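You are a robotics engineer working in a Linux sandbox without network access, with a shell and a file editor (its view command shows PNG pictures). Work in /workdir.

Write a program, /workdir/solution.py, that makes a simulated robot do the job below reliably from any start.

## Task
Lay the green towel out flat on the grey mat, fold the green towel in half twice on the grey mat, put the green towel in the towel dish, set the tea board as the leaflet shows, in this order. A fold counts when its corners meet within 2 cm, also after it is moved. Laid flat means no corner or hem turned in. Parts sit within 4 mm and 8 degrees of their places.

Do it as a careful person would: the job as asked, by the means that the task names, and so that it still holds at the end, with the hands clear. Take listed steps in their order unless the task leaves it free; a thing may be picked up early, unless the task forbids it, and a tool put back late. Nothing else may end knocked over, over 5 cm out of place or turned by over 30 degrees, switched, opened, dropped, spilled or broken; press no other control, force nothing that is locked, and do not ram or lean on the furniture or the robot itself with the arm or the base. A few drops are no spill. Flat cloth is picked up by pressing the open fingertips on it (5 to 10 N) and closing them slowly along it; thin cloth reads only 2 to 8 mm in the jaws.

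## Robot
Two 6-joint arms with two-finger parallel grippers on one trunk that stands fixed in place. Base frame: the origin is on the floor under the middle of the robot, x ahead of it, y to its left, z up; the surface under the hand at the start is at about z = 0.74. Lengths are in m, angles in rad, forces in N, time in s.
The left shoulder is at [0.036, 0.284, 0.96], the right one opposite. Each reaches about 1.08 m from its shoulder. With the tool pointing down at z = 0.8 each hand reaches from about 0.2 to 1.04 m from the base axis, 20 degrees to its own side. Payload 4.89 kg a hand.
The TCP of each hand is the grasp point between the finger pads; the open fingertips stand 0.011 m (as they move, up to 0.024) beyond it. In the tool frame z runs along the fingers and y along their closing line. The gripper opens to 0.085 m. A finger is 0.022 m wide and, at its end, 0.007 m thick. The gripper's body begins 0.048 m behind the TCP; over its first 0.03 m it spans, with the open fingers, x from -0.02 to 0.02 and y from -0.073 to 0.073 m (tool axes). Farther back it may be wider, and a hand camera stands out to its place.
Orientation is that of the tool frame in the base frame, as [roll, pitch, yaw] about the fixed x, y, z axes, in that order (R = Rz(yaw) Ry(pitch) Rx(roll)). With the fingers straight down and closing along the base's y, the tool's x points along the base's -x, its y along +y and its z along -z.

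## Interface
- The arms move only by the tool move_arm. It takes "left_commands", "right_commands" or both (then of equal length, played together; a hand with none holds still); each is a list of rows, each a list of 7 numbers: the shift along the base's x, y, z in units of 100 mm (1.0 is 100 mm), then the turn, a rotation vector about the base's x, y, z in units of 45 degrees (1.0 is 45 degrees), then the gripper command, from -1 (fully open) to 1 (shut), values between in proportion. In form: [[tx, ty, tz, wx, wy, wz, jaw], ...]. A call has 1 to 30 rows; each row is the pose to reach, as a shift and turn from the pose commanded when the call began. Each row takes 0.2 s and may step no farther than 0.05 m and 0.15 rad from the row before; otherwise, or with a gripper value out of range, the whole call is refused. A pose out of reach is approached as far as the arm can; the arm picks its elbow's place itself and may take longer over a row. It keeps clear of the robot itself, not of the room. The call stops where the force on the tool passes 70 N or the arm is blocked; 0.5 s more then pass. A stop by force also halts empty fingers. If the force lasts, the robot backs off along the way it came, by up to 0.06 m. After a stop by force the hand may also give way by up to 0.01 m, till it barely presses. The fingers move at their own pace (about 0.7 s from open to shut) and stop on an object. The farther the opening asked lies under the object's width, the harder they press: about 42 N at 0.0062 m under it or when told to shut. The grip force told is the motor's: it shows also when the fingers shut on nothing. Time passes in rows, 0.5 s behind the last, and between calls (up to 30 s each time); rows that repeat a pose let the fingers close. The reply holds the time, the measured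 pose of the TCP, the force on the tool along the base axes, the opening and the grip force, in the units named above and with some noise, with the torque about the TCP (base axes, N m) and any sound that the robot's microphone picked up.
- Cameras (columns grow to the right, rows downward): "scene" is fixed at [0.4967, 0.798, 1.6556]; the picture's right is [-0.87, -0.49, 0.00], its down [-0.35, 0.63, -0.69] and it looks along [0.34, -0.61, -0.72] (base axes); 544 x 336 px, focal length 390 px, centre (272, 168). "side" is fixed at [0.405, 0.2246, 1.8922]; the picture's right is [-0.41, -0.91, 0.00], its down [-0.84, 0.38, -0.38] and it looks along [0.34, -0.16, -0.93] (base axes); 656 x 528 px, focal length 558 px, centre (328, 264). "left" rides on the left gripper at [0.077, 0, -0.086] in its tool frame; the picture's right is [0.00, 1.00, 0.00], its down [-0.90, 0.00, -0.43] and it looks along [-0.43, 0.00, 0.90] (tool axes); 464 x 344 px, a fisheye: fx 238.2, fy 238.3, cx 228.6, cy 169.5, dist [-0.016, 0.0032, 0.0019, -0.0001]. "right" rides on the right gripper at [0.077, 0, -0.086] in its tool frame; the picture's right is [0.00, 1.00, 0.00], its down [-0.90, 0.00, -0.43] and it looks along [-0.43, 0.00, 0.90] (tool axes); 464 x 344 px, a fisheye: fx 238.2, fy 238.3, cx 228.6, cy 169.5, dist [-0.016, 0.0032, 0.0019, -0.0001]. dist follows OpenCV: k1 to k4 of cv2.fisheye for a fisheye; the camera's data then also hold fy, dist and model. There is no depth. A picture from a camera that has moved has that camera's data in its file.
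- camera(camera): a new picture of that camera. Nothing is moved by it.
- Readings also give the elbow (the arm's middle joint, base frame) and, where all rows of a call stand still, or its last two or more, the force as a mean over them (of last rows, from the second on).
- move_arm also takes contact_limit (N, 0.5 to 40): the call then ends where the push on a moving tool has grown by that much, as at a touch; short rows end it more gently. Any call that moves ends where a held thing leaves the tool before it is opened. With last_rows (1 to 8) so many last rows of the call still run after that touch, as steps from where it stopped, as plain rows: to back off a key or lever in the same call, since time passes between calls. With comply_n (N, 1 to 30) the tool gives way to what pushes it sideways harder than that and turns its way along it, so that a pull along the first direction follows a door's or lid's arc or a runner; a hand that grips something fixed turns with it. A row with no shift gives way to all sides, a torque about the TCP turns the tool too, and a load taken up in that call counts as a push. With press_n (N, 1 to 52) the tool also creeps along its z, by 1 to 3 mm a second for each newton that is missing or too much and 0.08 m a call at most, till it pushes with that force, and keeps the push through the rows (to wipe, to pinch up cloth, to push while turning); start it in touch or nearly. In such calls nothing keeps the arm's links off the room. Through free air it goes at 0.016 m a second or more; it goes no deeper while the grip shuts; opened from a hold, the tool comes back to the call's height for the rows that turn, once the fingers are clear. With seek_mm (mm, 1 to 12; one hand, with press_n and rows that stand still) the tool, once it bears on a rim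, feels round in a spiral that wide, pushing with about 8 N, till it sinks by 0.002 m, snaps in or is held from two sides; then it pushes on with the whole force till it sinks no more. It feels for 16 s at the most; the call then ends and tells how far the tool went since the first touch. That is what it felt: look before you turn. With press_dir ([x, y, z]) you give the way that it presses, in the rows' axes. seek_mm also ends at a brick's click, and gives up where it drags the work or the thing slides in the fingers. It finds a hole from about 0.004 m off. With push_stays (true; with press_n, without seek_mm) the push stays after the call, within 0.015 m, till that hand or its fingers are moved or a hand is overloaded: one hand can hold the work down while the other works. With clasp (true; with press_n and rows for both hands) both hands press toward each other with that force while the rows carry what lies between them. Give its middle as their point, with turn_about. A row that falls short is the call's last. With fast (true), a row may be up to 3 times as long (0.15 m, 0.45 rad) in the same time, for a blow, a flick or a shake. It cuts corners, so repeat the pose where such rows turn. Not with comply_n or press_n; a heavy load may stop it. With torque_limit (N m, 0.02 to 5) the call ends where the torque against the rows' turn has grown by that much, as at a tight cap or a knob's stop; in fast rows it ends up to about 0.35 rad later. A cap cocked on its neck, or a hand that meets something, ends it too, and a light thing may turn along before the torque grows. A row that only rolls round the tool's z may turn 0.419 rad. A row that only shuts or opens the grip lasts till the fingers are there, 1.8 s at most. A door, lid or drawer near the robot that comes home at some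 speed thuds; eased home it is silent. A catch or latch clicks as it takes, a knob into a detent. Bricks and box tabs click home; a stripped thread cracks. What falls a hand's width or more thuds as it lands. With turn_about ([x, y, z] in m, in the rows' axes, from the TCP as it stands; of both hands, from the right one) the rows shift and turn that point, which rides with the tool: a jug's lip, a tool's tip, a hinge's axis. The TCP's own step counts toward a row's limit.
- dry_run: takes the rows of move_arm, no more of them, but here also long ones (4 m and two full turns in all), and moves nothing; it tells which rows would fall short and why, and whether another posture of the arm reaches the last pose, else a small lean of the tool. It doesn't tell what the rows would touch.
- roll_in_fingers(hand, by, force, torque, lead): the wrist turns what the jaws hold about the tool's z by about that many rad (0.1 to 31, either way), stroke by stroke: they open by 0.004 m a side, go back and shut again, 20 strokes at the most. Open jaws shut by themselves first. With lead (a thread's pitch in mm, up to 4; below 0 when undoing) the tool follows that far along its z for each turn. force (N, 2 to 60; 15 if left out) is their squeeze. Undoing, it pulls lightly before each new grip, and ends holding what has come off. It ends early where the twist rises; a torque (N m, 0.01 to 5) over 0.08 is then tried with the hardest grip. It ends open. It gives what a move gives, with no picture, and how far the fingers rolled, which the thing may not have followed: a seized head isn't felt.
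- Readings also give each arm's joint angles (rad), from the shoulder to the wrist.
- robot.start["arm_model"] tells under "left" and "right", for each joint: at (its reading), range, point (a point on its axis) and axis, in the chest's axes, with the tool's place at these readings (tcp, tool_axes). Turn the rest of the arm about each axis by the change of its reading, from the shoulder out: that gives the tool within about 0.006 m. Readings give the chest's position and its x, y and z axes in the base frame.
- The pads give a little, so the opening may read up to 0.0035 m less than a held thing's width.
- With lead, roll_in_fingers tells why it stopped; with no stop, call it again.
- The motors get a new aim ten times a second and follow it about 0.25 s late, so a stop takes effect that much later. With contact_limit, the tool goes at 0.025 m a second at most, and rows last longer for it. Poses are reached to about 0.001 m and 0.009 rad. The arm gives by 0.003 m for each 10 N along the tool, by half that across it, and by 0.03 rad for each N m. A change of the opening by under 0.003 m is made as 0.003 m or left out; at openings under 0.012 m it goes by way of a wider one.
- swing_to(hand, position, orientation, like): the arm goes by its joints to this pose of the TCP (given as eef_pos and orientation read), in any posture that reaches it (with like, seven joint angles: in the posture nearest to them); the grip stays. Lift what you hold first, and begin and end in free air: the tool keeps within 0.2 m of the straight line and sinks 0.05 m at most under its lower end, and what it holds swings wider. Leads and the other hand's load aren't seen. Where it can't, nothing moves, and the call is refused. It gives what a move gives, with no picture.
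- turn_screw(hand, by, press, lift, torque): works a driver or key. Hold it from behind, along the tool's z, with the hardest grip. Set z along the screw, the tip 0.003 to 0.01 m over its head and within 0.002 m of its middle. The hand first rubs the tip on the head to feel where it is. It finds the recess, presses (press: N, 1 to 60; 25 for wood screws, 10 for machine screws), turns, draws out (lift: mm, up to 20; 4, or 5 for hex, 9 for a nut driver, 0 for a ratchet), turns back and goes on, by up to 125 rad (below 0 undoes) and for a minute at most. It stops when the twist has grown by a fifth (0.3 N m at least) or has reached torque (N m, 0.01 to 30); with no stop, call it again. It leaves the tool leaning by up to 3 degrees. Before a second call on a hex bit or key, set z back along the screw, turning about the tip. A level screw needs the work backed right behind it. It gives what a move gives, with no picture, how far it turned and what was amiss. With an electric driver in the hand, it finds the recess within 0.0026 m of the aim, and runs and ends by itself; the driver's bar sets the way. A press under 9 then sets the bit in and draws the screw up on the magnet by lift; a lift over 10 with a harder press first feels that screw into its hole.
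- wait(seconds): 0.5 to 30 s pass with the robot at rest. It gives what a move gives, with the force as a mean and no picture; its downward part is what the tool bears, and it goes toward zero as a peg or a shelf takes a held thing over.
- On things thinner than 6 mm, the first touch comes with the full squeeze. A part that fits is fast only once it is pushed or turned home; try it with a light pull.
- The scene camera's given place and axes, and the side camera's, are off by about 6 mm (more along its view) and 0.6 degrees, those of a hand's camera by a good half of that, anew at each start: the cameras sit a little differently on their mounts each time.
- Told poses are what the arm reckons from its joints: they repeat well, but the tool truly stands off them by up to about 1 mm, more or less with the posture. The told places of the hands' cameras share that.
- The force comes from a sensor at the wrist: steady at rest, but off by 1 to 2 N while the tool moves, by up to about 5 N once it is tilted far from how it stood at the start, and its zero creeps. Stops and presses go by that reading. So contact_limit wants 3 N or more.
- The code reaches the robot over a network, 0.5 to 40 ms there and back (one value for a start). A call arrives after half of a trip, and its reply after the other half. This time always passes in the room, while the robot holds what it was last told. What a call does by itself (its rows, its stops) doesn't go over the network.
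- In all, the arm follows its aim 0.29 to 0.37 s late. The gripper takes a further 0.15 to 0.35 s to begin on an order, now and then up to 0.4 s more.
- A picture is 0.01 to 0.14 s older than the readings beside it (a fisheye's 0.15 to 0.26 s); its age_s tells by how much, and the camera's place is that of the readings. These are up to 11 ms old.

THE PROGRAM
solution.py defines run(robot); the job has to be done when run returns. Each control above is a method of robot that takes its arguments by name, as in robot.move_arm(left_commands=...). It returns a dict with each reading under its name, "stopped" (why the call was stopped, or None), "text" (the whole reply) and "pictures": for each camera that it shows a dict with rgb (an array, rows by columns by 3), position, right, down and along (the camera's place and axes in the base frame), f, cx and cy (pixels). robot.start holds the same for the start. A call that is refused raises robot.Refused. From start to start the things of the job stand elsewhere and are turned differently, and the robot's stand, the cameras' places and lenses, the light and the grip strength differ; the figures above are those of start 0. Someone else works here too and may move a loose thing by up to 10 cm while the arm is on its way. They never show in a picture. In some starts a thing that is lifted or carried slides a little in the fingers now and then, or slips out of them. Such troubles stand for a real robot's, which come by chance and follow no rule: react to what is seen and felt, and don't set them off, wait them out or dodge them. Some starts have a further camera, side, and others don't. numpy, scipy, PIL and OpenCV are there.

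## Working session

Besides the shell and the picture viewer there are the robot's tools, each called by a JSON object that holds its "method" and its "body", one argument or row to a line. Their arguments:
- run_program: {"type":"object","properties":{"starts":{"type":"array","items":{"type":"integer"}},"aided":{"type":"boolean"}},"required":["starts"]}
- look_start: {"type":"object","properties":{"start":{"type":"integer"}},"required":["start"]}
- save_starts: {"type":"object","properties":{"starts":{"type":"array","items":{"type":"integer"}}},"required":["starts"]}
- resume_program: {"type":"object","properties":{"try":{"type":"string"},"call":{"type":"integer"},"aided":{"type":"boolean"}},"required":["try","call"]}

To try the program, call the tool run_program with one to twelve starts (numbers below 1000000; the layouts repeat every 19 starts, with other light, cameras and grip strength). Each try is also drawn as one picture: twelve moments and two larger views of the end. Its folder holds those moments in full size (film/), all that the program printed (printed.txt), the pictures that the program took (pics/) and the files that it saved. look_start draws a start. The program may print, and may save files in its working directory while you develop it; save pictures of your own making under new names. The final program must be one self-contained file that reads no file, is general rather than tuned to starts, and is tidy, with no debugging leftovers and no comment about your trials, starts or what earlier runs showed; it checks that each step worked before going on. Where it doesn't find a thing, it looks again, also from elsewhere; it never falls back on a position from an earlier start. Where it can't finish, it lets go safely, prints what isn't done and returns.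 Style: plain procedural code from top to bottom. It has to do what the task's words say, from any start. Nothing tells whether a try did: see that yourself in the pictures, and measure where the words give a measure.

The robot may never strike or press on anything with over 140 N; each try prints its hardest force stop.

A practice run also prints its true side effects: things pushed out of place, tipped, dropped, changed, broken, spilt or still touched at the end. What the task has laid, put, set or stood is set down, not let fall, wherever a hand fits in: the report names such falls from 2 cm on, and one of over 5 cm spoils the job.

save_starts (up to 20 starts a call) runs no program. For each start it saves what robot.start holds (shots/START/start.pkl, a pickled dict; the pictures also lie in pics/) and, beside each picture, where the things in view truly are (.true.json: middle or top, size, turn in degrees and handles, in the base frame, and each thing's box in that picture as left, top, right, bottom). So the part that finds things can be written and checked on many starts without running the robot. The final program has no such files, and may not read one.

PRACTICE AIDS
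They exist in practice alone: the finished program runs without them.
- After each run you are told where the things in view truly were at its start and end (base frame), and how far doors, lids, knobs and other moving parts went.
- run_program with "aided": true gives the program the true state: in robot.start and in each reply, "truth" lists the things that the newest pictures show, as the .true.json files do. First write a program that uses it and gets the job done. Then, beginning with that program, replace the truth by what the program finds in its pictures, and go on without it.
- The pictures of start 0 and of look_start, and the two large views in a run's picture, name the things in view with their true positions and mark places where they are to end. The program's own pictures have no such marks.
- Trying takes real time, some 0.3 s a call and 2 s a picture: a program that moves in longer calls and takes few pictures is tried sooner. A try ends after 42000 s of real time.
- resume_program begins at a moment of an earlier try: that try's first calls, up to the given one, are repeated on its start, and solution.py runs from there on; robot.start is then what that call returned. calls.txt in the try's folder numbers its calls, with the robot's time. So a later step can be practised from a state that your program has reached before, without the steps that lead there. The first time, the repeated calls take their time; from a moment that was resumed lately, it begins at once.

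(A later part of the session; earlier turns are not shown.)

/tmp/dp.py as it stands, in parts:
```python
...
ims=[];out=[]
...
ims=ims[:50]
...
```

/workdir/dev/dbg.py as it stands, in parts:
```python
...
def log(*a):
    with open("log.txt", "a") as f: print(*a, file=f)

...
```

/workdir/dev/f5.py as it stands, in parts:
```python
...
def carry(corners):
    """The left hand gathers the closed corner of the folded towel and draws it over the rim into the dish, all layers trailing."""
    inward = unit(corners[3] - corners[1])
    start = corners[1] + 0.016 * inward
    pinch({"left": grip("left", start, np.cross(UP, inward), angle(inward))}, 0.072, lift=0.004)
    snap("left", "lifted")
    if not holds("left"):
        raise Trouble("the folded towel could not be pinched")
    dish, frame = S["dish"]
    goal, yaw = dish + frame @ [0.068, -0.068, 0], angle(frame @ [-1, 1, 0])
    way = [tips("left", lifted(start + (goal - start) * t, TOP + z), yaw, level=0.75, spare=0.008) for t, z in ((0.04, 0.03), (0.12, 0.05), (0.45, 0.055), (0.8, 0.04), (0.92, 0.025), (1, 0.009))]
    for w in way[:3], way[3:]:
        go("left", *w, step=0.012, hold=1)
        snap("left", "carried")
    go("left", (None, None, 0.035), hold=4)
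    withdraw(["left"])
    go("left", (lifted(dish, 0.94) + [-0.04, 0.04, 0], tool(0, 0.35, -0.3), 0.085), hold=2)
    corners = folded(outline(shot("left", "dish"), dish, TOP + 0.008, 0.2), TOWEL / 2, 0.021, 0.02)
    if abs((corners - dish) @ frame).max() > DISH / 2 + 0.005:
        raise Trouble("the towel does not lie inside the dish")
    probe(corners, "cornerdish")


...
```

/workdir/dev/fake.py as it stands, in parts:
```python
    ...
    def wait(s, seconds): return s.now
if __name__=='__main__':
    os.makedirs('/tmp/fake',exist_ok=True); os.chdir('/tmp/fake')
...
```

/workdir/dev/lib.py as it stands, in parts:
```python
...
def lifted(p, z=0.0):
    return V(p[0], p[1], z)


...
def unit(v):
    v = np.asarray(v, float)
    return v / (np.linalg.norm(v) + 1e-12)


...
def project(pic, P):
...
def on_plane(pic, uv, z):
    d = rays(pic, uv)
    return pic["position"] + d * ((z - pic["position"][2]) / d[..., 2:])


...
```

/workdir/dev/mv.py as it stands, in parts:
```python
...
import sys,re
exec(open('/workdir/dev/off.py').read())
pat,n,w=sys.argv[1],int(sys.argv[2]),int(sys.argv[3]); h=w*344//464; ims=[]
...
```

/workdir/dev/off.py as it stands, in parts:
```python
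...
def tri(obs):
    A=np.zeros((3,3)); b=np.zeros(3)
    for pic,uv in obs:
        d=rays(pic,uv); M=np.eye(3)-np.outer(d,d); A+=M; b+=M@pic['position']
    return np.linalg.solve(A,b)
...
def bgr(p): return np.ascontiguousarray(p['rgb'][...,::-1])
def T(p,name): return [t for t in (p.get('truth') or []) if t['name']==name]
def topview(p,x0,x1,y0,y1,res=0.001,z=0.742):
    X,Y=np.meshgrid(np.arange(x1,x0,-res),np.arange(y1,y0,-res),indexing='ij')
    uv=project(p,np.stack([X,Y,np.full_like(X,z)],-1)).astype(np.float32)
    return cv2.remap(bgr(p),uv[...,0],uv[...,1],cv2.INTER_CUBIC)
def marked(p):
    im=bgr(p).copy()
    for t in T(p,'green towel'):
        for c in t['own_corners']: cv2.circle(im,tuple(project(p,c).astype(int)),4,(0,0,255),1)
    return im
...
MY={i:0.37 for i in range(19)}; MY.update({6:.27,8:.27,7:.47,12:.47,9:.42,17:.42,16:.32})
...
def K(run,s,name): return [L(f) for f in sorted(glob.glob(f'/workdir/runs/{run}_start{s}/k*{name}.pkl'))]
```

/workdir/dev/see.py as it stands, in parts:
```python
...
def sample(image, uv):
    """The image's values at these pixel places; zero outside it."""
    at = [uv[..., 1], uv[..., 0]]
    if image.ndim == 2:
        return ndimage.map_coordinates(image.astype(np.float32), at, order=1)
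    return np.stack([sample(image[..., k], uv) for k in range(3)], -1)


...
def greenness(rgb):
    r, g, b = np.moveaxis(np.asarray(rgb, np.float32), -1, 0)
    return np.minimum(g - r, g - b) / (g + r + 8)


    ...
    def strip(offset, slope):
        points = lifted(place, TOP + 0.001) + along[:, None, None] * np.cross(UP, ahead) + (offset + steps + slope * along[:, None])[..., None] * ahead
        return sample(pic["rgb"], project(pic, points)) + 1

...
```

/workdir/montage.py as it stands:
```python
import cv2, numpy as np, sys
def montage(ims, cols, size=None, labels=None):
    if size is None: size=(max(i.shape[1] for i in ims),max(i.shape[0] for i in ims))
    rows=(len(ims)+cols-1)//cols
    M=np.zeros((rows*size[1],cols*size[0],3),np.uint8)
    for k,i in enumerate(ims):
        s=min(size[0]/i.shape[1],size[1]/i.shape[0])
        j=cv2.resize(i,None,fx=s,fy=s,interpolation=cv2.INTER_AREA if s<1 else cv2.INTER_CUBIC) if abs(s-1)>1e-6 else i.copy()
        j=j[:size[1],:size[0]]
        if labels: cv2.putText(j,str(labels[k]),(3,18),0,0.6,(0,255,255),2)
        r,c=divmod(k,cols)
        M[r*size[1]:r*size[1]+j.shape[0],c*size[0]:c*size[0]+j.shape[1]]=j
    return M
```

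View /workdir/v/a.png

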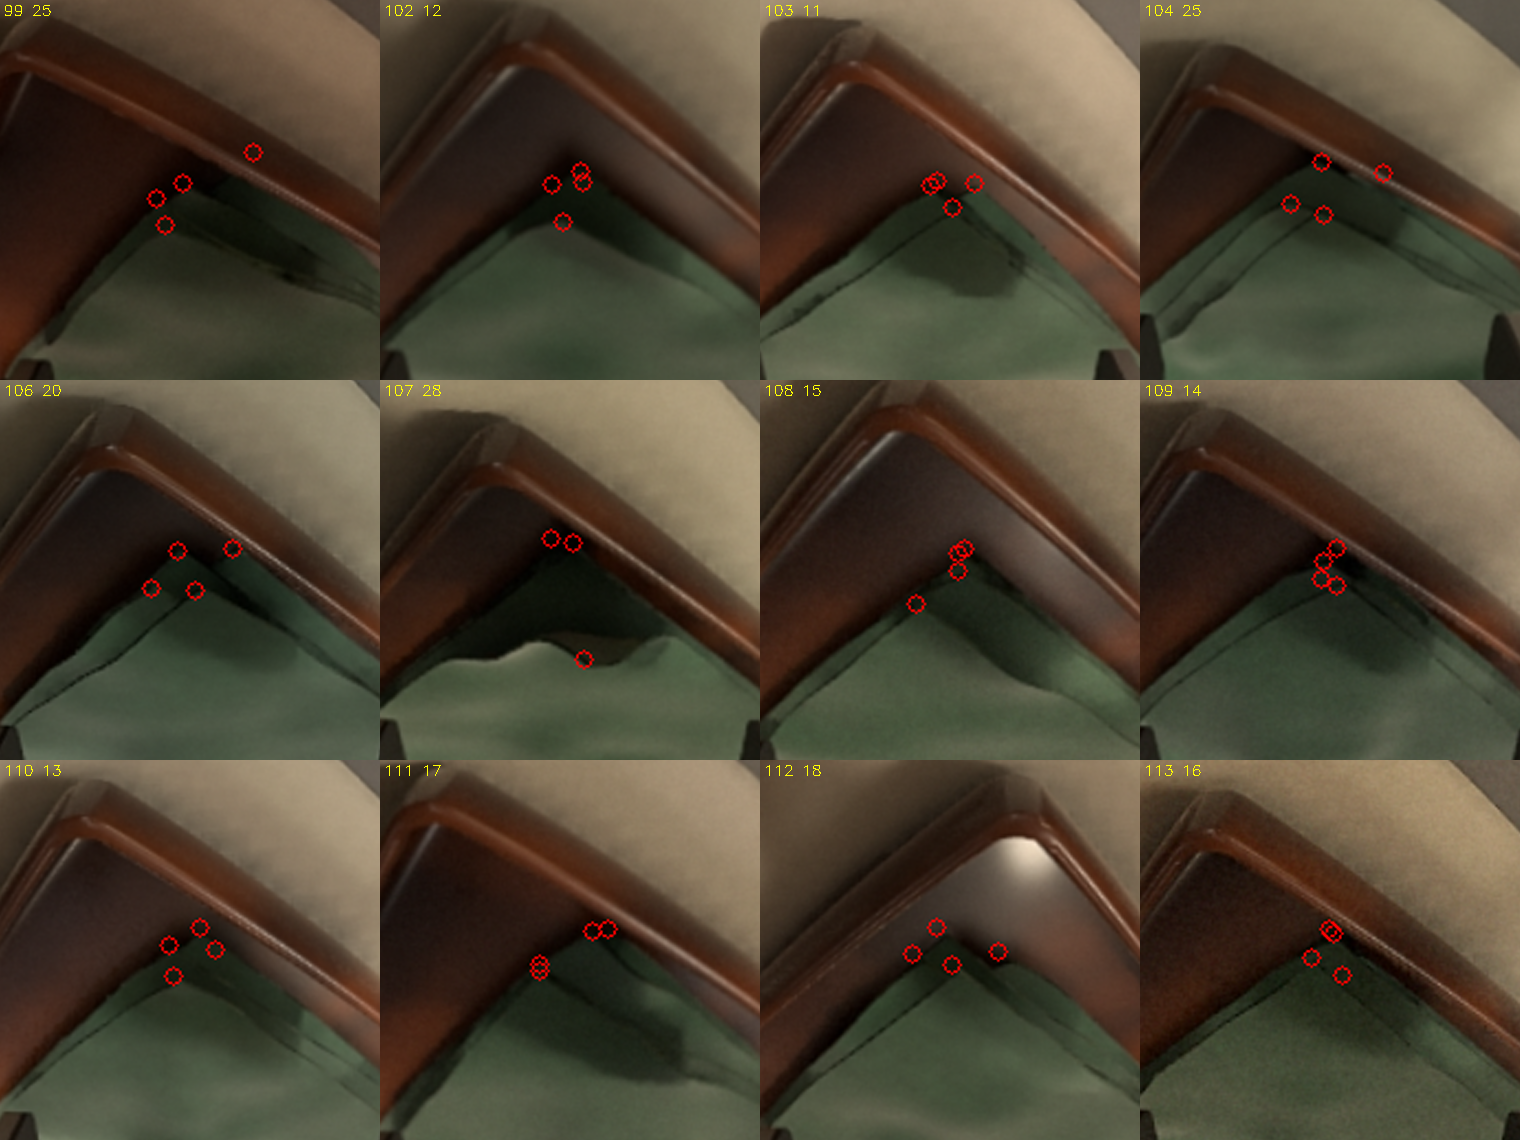

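```bash
cd /workdir && cat > /tmp/pv2.py <<'E'
exec(open('/workdir/dev/off.py').read())
run=sys.argv[1]; rows=[]
for s in sys.argv[2:]:
    my=MY[int(s)%19]
    two=K(run,s,'two')[-1]; li=K(run,s,'lifted')[-1]; ca=K(run,s,'carried')[-2:]; di=K(run,s,'dish')[-1]
    def tv(p,z):
        q=dict(p); q['rgb']=marked(p)[...,::-1]; o=np.array(T(p,'green towel')[0]['own_corners']).mean(0)
        return topview(q,o[0]-.04,o[0]+.2,o[1]-.2,o[1]+.04,0.0008,z)[:300,:300]
    def fit(p): return cv2.resize(bgr(p)[60:,90:374],(300,300),interpolation=cv2.INTER_CUBIC)
    r=np.hstack([tv(two,.744),fit(li),fit(ca[0]),fit(ca[1]),tv(di,.749)]); cv2.putText(r,s,(3,15),0,.5,(0,255,255),1); rows.append(r)
cv2.imwrite('/workdir/v/a.png',np.vstack(rows))
E
rm -f v/a.png; python3 /tmp/pv2.py 078 99 104 111 109 112; for s in 99 102 103 104 106 107 108 109 110 111 112 113; do echo $s $(grep -B6 "towel lifted" runs/078_start$s/log.txt | tail -7 | grep -E "share|RESULT" | tail -2); done
```

```text
99 share l -0.07 F7.3 rise0.5 z0.7418 lean0.00 RESULT {'l': 0.0027}
102 share l 0.12 F10.2 rise0.0 z0.7413 lean0.00 RESULT {'l': 0.0032}
103 share l 0.10 F7.4 rise0.0 z0.7412 lean0.00 RESULT {'l': 0.0031}
104 share l 0.13 F7.8 rise0.0 z0.7409 lean0.01 RESULT {'l': 0.0023}
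106 share l 0.24 F6.4 rise1.5 z0.7405 lean0.02 RESULT {'l': 0.0023}
107 share l 0.25 F9.7 rise0.0 z0.7410 lean0.01 RESULT {'l': 0.0015}
108 share l 0.33 F7.4 rise-0.4 z0.7425 lean0.00 RESULT {'l': 0.0031}
109 share l 0.04 F6.4 rise0.0 z0.7418 lean0.00 RESULT {'l': 0.0037}
110 share l 0.09 F4.9 rise-0.3 z0.7417 lean0.00 RESULT {'l': 0.0032}
111 share l 0.01 F7.4 rise-0.5 z0.7406 lean0.00 RESULT {'l': 0.0027}
112 share l -0.22 F6.3 rise0.0 z0.7427 lean0.00 RESULT {'l': 0.0036}
113 share l 0.55 F7.9 rise0.0 z0.7414 lean0.00 RESULT {'l': 0.0031}
```

View /workdir/v/a.png

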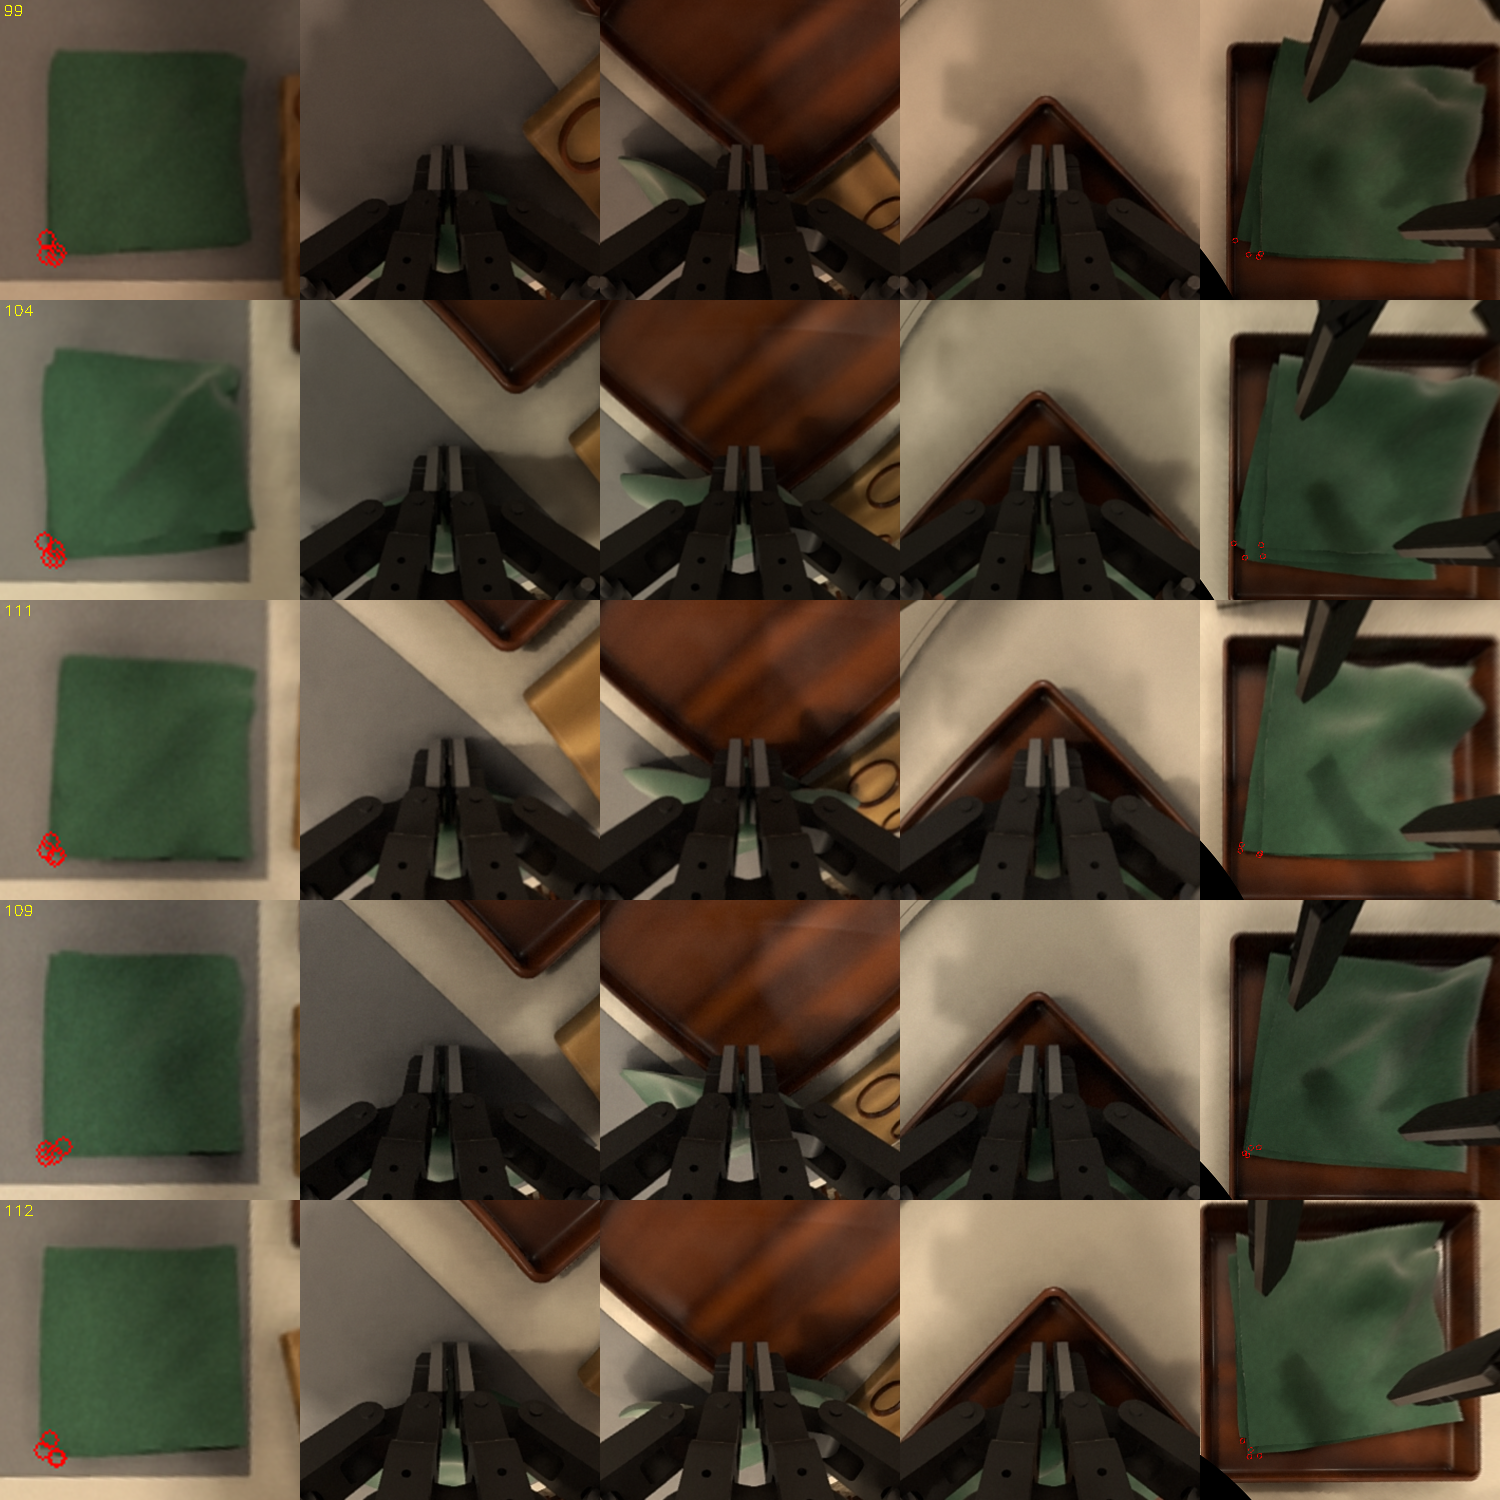

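```bash
cd /workdir && cat > /tmp/sh.py <<'E'
import sys,glob,re,ast,numpy as np
for run in sys.argv[1:]:
  for d in sorted(glob.glob(f'/workdir/runs/{run}_start*')):
    L=open(d+'/log.txt').read().split('\n'); seq=[]; on=False; outs=[]
    for i,l in enumerate(L):
        if l.startswith('RESULT') and on: seq.append(re.sub(r"[{}' ]|0\.00","",l[8:]))
        m=re.match(r'\s+towel (\w+) open (\S+) own (\[.*\]\]) top (\S+)',l)
        if not m: continue
        o=np.array(ast.literal_eval(m[3]))
        if m[1]=='walk':
            on=False; c=o.mean(0); order=[int(np.argmax((o-c)@v)) for v in ([-1,-1,0],[1,-1,0],[-1,1,0],[1,1,0])]
        if m[1]=='two': on=True; seq=[]
        if on and m[1] in('two','lifted','carried','dish'):
            q=o[order]*1000; s=(q[0]+q[1]-q[2]-q[3])/2
            seq.append('%s(%d,%d)%d'%(m[1][0],s[0],s[1],np.linalg.norm(q[:,None]-q,axis=-1).max()))
            if m[1]=='two': c0=q.mean(0)
            if m[1]=='dish': print(d[-12:],*seq, 'move', (q.mean(0)-c0)[:2].round()); on=False
E
python3 /tmp/sh.py 078 075
```

```text
078_start102 t(4,-4)15 l:32 l(3,-4)15 c(1,-4)10 c(1,-2)13 d(1,-3)12 move [ 191. -235.]
078_start103 t(5,-1)12 l:31 l(5,0)13 c(3,7)12 c(1,3)11 d(1,3)11 move [ 198. -243.]
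078_start104 t(3,6)17 l:23 l(2,5)14 c(2,16)24 c(0,18)25 d(0,18)25 move [ 201. -210.]
078_start106 t(5,5)20 l:23 l(4,6)21 c(3,7)20 c(1,8)20 d(1,9)20 move [ 200. -216.]
078_start107 t(0,-8)28 l:15 l(0,-8)27 c(-4,0)27 c(-6,1)29 d(-6,1)28 move [ 185. -221.]
078_start108 t(2,4)14 l:31 l(1,6)14 c(2,7)16 c(0,8)16 d(0,8)15 move [ 199. -228.]
078_start109 t(6,-4)18 l:37 l(6,-3)17 c(3,0)15 c(1,-2)13 d(1,-2)14 move [ 200. -216.]
078_start110 t(5,2)15 l:32 l(5,3)13 c(6,5)15 c(5,6)13 d(5,6)13 move [ 198. -224.]
078_start111 t(7,5)12 l:27 l(6,9)14 c(6,15)19 c(5,15)18 d(5,15)17 move [ 204. -227.]
078_start112 t(5,-2)16 l:36 l(5,0)18 c(5,5)19 c(4,7)19 d(3,7)18 move [ 186. -230.]
078_start113 t(6,-1)20 l:31 l(7,0)19 c(6,-1)18 c(6,-1)17 d(5,-2)16 move [ 202. -218.]
/078_start99 t(6,7)15 l:27 l(4,9)16 c(8,10)18 c(6,14)24 d(6,14)25 move [ 208. -260.]
/075_start78 t(4,4)14 l:36 l(3,6)14 c(3,8)17 c(1,10)19 d(1,10)19 move [ 192. -234.]
/075_start79 t(7,1)14 l:32 l(5,1)14 c(5,8)13 c(3,10)13 d(3,10)13 move [ 191. -224.]
/075_start80 t(5,-9)16 l:4 l(3,-5)12 c(5,3)17 c(5,7)18 d(5,7)18 move [ 206. -262.]
/075_start81 t(2,3)34 l:31 l(-1,6)33 c(2,13)37 c(0,11)30 d(-1,11)31 move [ 215. -213.]
/075_start82 t(2,1)15 l:36 l(2,2)15 c(0,4)11 c(1,4)11 d(1,4)11 move [ 202. -236.]
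/075_start86 t(7,9)21 l:24 l(5,11)22 c(5,10)22 c(4,9)19 d(4,9)19 move [ 194. -218.]
```

```bash
cd /workdir && cat > /tmp/one.py <<'E'
import sys,glob,re,ast,numpy as np
A=[]
for run in sys.argv[1:]:
  for d in sorted(glob.glob(f'/workdir/runs/{run}_start*')):
    L=open(d+'/log.txt').read().split('\n'); r={}
    for i,l in enumerate(L):
        m=re.match(r'\s+towel (\w+) open (\S+) own (\[.*\]\]) top (\S+)',l)
        if not m: continue
        o=np.array(ast.literal_eval(m[3]))*1000
        if m[1]=='walk':
            c=o.mean(0); order=[int(np.argmax((o-c)@v)) for v in ([-1,-1,0],[1,-1,0],[-1,1,0],[1,1,0])]; q=o[order]
            r={'flat':[q[2,1]-q[0,1],q[3,1]-q[1,1],(q[1,1]+q[3,1]-q[0,1]-q[2,1])/2, (q[2,0]+q[3,0]-q[0,0]-q[1,0])/2]}
        if m[1] in('placed','one','staggered') and r and 'staggered' not in r:
            q=o[order]; r[m[1]]=[*(q[1]-q[0])[:2],*(q[3]-q[2])[:2]]
        if m[1]=='two' and 'staggered' in r:
            q=o[order]; r['two']=[*(q[1]-q[0])[:2],*(q[3]-q[2])[:2]]; r['wing']=((q[0]+q[1]-q[2]-q[3])/2)[:2]
            if abs(np.array(r['two'])).max()<40:
                print(d[-12:],*[k[:2]+str(np.round(v).astype(int)).replace('  ',' ') for k,v in r.items()]); A.append(np.concatenate(list(r.values())))
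            r={}
A=np.array(A); print(np.median(A,0).round(1)); print(A.std(0).round(1))
E
python3 /tmp/one.py 068 075 078
```

```text
/068_start58 fl[306 314 12  1] pl[1 6 2 4] on[1 6 3 4] st[-6 10 0 0] tw[4 1 4 8] wi[ 3 -8]
/068_start59 fl[308 315  0 -8] pl[ 3 -1 1 -2] on[ 2 -1 1 -3] st[-9 0 -3 -7] tw[ 8 -4  5 -15] wi[4 6]
/068_start61 fl[310 317 10 -10] pl[3 2 2 2] on[2 2 2 2] st[-5 5 -1 -1] tw[8 0 4 2] wi[8 4]
/068_start62 fl[309 315  4 -4] pl[1 3 3 4] on[2 3 3 4] st[ 0 7 -5 1] tw[10 -1 2 1] wi[7 7]
/068_start65 fl[306 318 11  4] pl[-1 7 2 5] on[0 7 2 5] st[-2 10 -7 2] tw[ 2 -11 -2 -7] wi[5 3]
/068_start66 fl[312 308  7 -6] pl[1 5 1 0] on[1 5 1 0] st[ -2 10 -10  0] tw[ 8 -3 3 0] wi[8 2]
/068_start67 fl[309 315  6  0] pl[5 4 2 3] on[5 4 2 3] st[-1 8 -2 -1] tw[10 2 4 -7] wi[3 4]
/068_start74 fl[311 315 16 -14] pl[-3 2 2 3] on[-3 2 3 2] st[-4 7 -5 0] tw[13 -8 2 -4] wi[8 1]
/075_start78 fl[305 311  4  0] pl[4 2 2 2] on[4 2 2 1] st[-2 7 -3 -3] tw[ 8 -3 -1 -13] wi[4 4]
/075_start79 fl[307 306 22 -10] pl[-11 15  2  3] on[-10 15  3  3] st[-19 18 -1 -1] tw[ 8 -12  4 -2] wi[7 1]
/075_start80 fl[293 313 15  8] pl[1 7 2 6] on[0 7 2 6] st[-5 12 -1 2] tw[12 1 4 8] wi[ 5 -10]
/075_start81 fl[311 313 11 -10] pl[2 4 1 2] on[2 4 1 2] st[ -5  8 -11 -5] tw[ -7 -34 -5 -13] wi[2 4]
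/075_start82 fl[305 315  1 -2] pl[9 2 1 3] on[9 2 1 3] st[-1 4 -3 -2] tw[15 3 8 1] wi[2 1]
/075_start86 fl[310 313 -2 -2] pl[4 1 2 0] on[4 1 2 0] st[-3 6 -3 -4] tw[ 11  0  3 -17] wi[ 7 10]
078_start102 fl[309 316  2  5] pl[15 1 0 6] on[15 1 0 6] st[ 4 6 -6 1] tw[ 9 2 0 -9] wi[ 4 -4]
078_start103 fl[291 314  2 -6] pl[1 3 4 2] on[2 3 4 2] st[-3 6 -6 0] tw[11 -1 2 -1] wi[ 6 -1]
078_start104 fl[308 317  2 -3] pl[7 3 3 4] on[8 3 3 4] st[ 5 7 -3 0] tw[13 4 8 2] wi[4 6]
078_start106 fl[312 314 15 -16] pl[1 3 2 4] on[1 3 2 4] st[-2 5 -2 0] tw[15 6 6 8] wi[6 5]
078_start107 fl[308 308 -2  2] pl[ 2 2 -4 -5] on[ 2 2 -4 -5] st[ -8  4 -9 -10] tw[11 -3 9 -9] wi[ 0 -8]
078_start108 fl[307 316  6  1] pl[4 2 4 4] on[4 2 3 4] st[-6 5 0 0] tw[ 5 -5 -2 -14] wi[2 4]
078_start109 fl[304 314  1 -5] pl[1 3 3 1] on[0 3 3 0] st[-7 4 -1 -2] tw[ 4 -14  2 -7] wi[ 6 -4]
078_start110 fl[311 317  3 -5] pl[2 1 1 1] on[2 1 1 1] st[-3 4 -2 -2] tw[ 9 -8 2 -9] wi[6 2]
078_start111 fl[306 314  6 -6] pl[0 2 3 2] on[0 2 2 2] st[-5 5 -6 0] tw[ 7 -4 0 -1] wi[8 6]
078_start112 fl[307 314  4  0] pl[-4 2 3 5] on[-4 2 3 5] st[-5 6 -3 1] tw[14 4 6 13] wi[ 5 -2]
078_start113 fl[305 302 20 -3] pl[-8 15 2 5] on[-8 15 2 5] st[-8 15 -7 2] tw[ 14 -15  1 -11] wi[ 6 -1]
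/078_start99 fl[307 316 10 -2] pl[2 5 1 3] on[2 5 2 3] st[-2 9 -4 0] tw[12 -1 3 -2] wi[6 8]
[307.5 314.    6.   -3.    1.5   3.    2.    3.    2.    3.    2.    3.
  -3.5   6.5  -3.    0.    9.5  -2.    3.   -3.    5.2   2.8]
[4.8 3.6 6.5 5.6 4.9 3.7 1.5 2.4 4.8 3.7 1.5 2.5 4.4 3.7 3.  2.8 4.7 8.2
 3.2 7.8 2.  5. ]
```

```bash
cd /workdir && cat > /tmp/pr.py <<'E'
exec(open('/workdir/dev/off.py').read())
import re,ast
def probes(run,s,name):
    cs=[np.array(ast.literal_eval(l.split(name)[1].strip())) for l in open(f'/workdir/runs/{run}_start{s}/log.txt') if l.strip().startswith('probe '+name)]
    return list(zip(K(run,s,name),cs))
def rect(p,c,z,res=0.0003):
    a,b=unit(c[2]-c[3]),unit(c[0]-c[3]); t=np.arange(-0.015,0.075,res)
    P=lifted(c[3],z)+t[::-1,None,None]*a+t[None,:,None]*b
    rgb=sample(p['rgb'],project(p,P)); g=np.log(rgb.sum(-1)+8)
    h=ndimage.gaussian_filter(g,1.2)-ndimage.gaussian_filter(g,9)
    im=cv2.cvtColor(np.clip(128+h*900,0,255).astype(np.uint8),cv2.COLOR_GRAY2BGR)
    im[greenness(cv2.GaussianBlur(rgb,(0,0),2))<0.015]//=np.array([2,2,1],np.uint8)
    o=np.array(T(p,'green towel')[0]['own_corners'])
    for q in o:
        q=on_plane(p,project(p,q),z)-lifted(c[3],z); cv2.circle(im,(int((q@b+.015)/res),len(t)-int((q@a+.015)/res)),3,(0,255,0),1)
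    return im,np.linalg.norm(o[:,None]-o,axis=-1).max()
if __name__=='__main__':
    run,name,which=sys.argv[1],sys.argv[2],int(sys.argv[3]); ims=[]
    for s in sys.argv[4:]:
        ps=probes(run,s,name)
        if len(ps)<=which: continue
        im,d=rect(*ps[which],0.748 if name=='cornerdish' else 0.743); cv2.putText(im,'%s %d'%(s,d*1000),(200,15),0,0.5,(0,255,255),1); ims.append(im)
        if s==sys.argv[4]: p,c=ps[which]; print(p['position']-c[3])
    while len(ims)%4: ims.append(ims[0]*0)
    cv2.imwrite('/workdir/v/a.png',np.vstack([np.hstack(ims[i:i+4]) for i in range(0,len(ims),4)]))
E
rm -f v/a.png v/b.png; python3 /tmp/pr.py 078 cornerdish 1 99 102 103 104 106 107 108 109 110 111 112 113; mv v/a.png v/b.png; python3 /tmp/pr.py 078 cornerdish 0 99 102 103 104 106 107 108 109 110 111 112 113
```

```text
[-0.00197535  0.00163946  0.88401402]
[-0.04535794  0.0643992   0.83710031]
```

View /workdir/v/a.png

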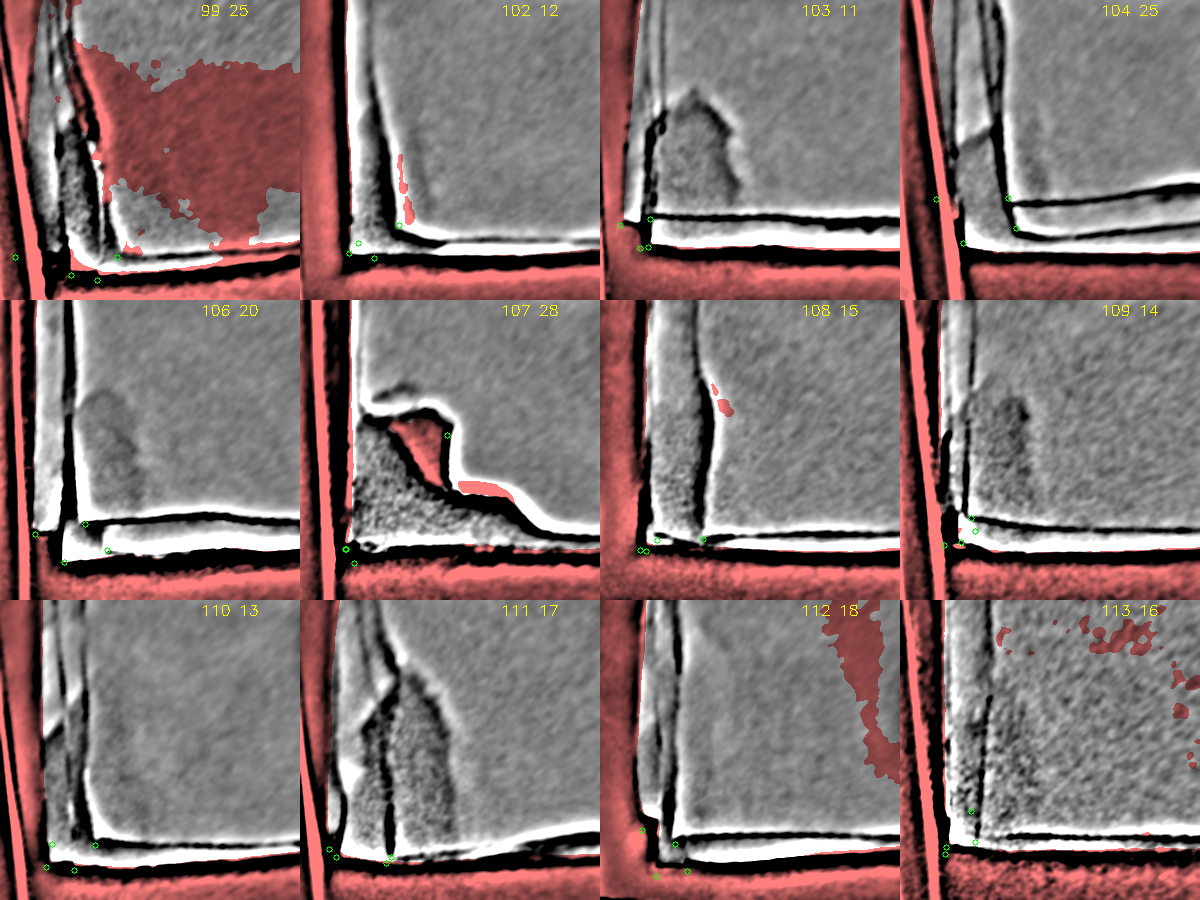

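View /workdir/v/b.png

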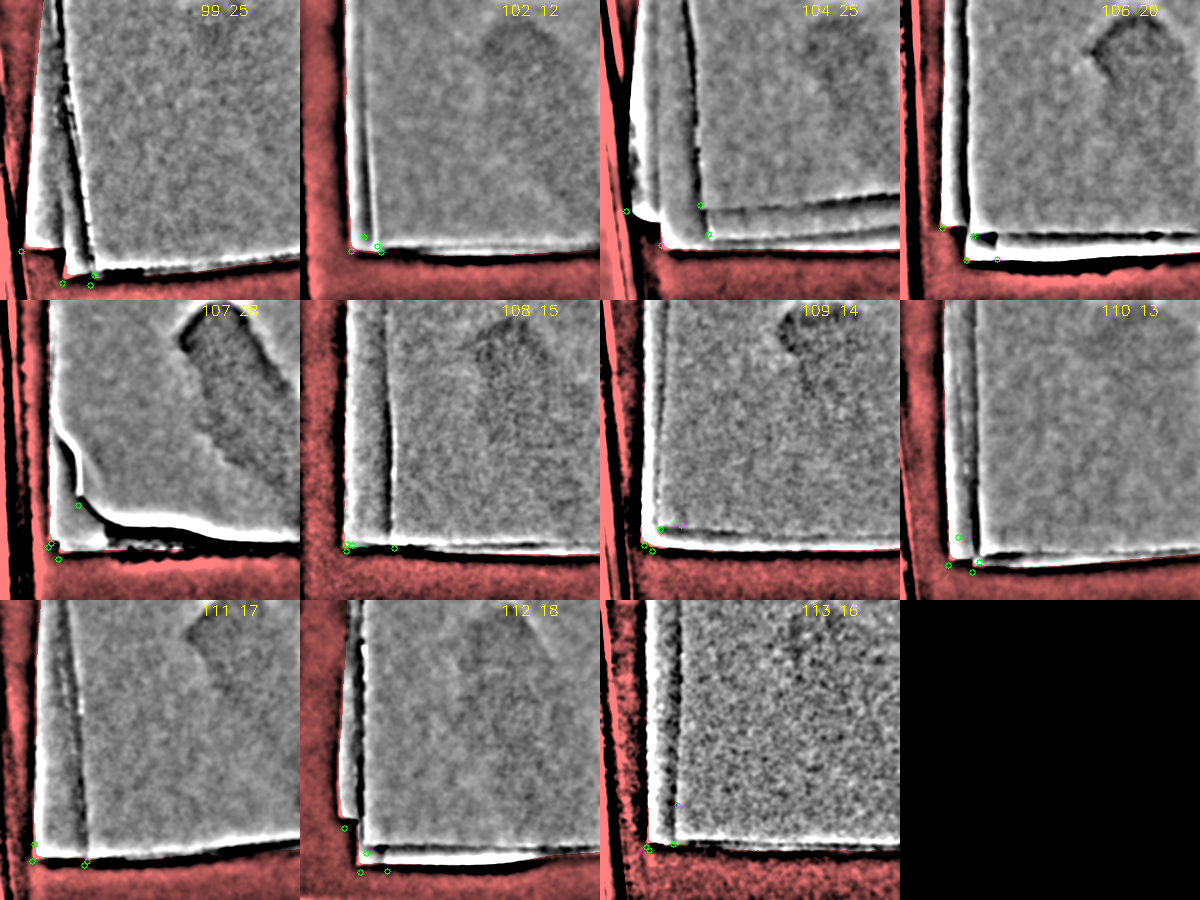

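```bash
cd /workdir && cat > /tmp/wi.py <<'E'
import sys,glob,re,ast,numpy as np
A=[]
for run in sys.argv[1:]:
  for d in sorted(glob.glob(f'/workdir/runs/{run}_start*')):
    L=open(d+'/log.txt').read().split('\n'); r=None
    for i,l in enumerate(L):
        if l.startswith('RESULT') and r is not None and not r: res=re.sub(r"[{}' ]|0\.00","",l[8:])
        m=re.match(r'\s+towel (\w+) open (\S+) own (\[.*\]\]) top (\S+)',l)
        if not m: continue
        o=np.array(ast.literal_eval(m[3]))*1000
        if m[1]=='walk':
            c=o.mean(0); order=[int(np.argmax((o-c)@v)) for v in ([-1,-1,0],[1,-1,0],[-1,1,0],[1,1,0])]; r=None
        if m[1]=='staggered': r={}
        if r is not None and m[1] in('hung','placed','two'):
            q=o[order]; k=2 if m[1]=='hung' else 0
            r[m[1]]=[((q[0]+q[1]-q[2]-q[3])/2)[k],((q[0]+q[1]-q[2]-q[3])/2)[1],(q[1]-q[0])[1],(q[3]-q[2])[1]]
            if m[1]=='two':
                if abs(np.array(r['two'])).max()<40 and len(r)==3:
                    print(d[-12:],*[k[:2]+str(np.round(v).astype(int)) for k,v in r.items()],res); A.append(np.concatenate(list(r.values())))
                r=None
A=np.array(A); print(np.median(A,0).round(1)); print(A.std(0).round(1))
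E
python3 /tmp/wi.py 068 075 078
```

```text
/068_start58 hu[  2 -10  -2  11] pl[ 3 -9  2  8] tw[ 3 -8  1  8] l:43,r:29
/068_start59 hu[ -2   4 -13 -16] pl[  3   4  -7 -15] tw[  4   6  -4 -15] l:27,r:2
/068_start61 hu[ 2 -6 -6  3] pl[ 7  4 -1  2] tw[8 4 0 2] l:47,r:29
/068_start62 hu[ 2  2 -7  2] pl[ 8  8 -1  2] tw[ 7  7 -1  1] l:36,r:33
/068_start65 hu[  2   0 -14  -9] pl[  5   2 -11  -8] tw[  5   3 -11  -7] l:32,r:2
/068_start66 hu[ 5  6 -6  0] pl[ 8  0 -4  1] tw[ 8  2 -3  0] l:43,r:19
/068_start67 hu[  0   4  -3 -10] pl[ 4  2  0 -7] tw[ 3  4  2 -7] l:41,r:19
/068_start74 hu[  2  -3 -17  -3] pl[ 6  2 -7 -4] tw[ 8  1 -8 -4] l:38,r:26
/075_start78 hu[  0   6  -8 -16] pl[  4   3  -3 -13] tw[  4   4  -3 -13] l:36,r:32
/075_start79 hu[  5  -4 -26  -1] pl[  6   1 -12  -2] tw[  7   1 -12  -2] l:35,r:2
/075_start80 hu[ 0 -6  0 11] pl[  6 -12   1   8] tw[  5 -10   1   8] l:36,r:19
/075_start81 hu[  4   8 -39 -15] pl[  1   4 -34 -14] tw[  2   4 -34 -13] l:28,r:28
/075_start82 hu[-4  4 -6 -7] pl[2 0 3 2] tw[2 1 3 1] l:29,r:77
/075_start86 hu[  0   6  -2 -16] pl[  8   8   0 -17] tw[  7  10   0 -17] l:32,r:24
078_start102 hu[  2  -4  -1 -10] pl[ 6 -6  1 -9] tw[ 4 -4  2 -9] l:32,r:29
078_start103 hu[ 2  5 -2 -4] pl[ 6 -2 -1 -2] tw[ 6 -1 -1 -1] l:43,r:19
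078_start104 hu[-4  6 -5 -1] pl[4 2 0 2] tw[4 6 4 2] l:32,r:32
078_start106 hu[ 0  4  5 11] pl[5 4 5 8] tw[6 5 6 8] l:29,r:29
078_start107 hu[-6 -7 -4 -4] pl[ 0 -8 -3 -9] tw[ 0 -8 -3 -9] l:33,r:3
078_start108 hu[  0   9 -11 -19] pl[  2   4  -5 -14] tw[  2   4  -5 -14] l:36,r:23
078_start109 hu[  0   6 -15  -6] pl[  6  -4 -14  -7] tw[  6  -4 -14  -7] l:44,r:23
078_start110 hu[  0   4 -13  -6] pl[ 6  0 -9 -8] tw[ 6  2 -8 -9] l:27,r:19
078_start111 hu[  4  -4 -18  -1] pl[ 8  6 -4 -2] tw[ 8  6 -4 -1] l:3,r:65
078_start112 hu[ 2 -4  0 14] pl[ 5 -3  4 12] tw[ 5 -2  4 13] l:41,r:36
078_start113 hu[  5   0 -23 -12] pl[  7  -2 -18 -11] tw[  6  -1 -15 -11] l:31,r:19
/078_start99 hu[ 1  4 -7 -4] pl[ 7  6 -3 -2] tw[ 6  8 -1 -2] l:36,r:33
[ 1.2  3.5 -6.5 -4.   5.5  1.8 -3.  -3.   5.2  2.8 -2.  -3. ]
[2.8 5.3 9.4 9.  2.1 5.1 8.1 7.8 2.  5.  8.2 7.8]
```

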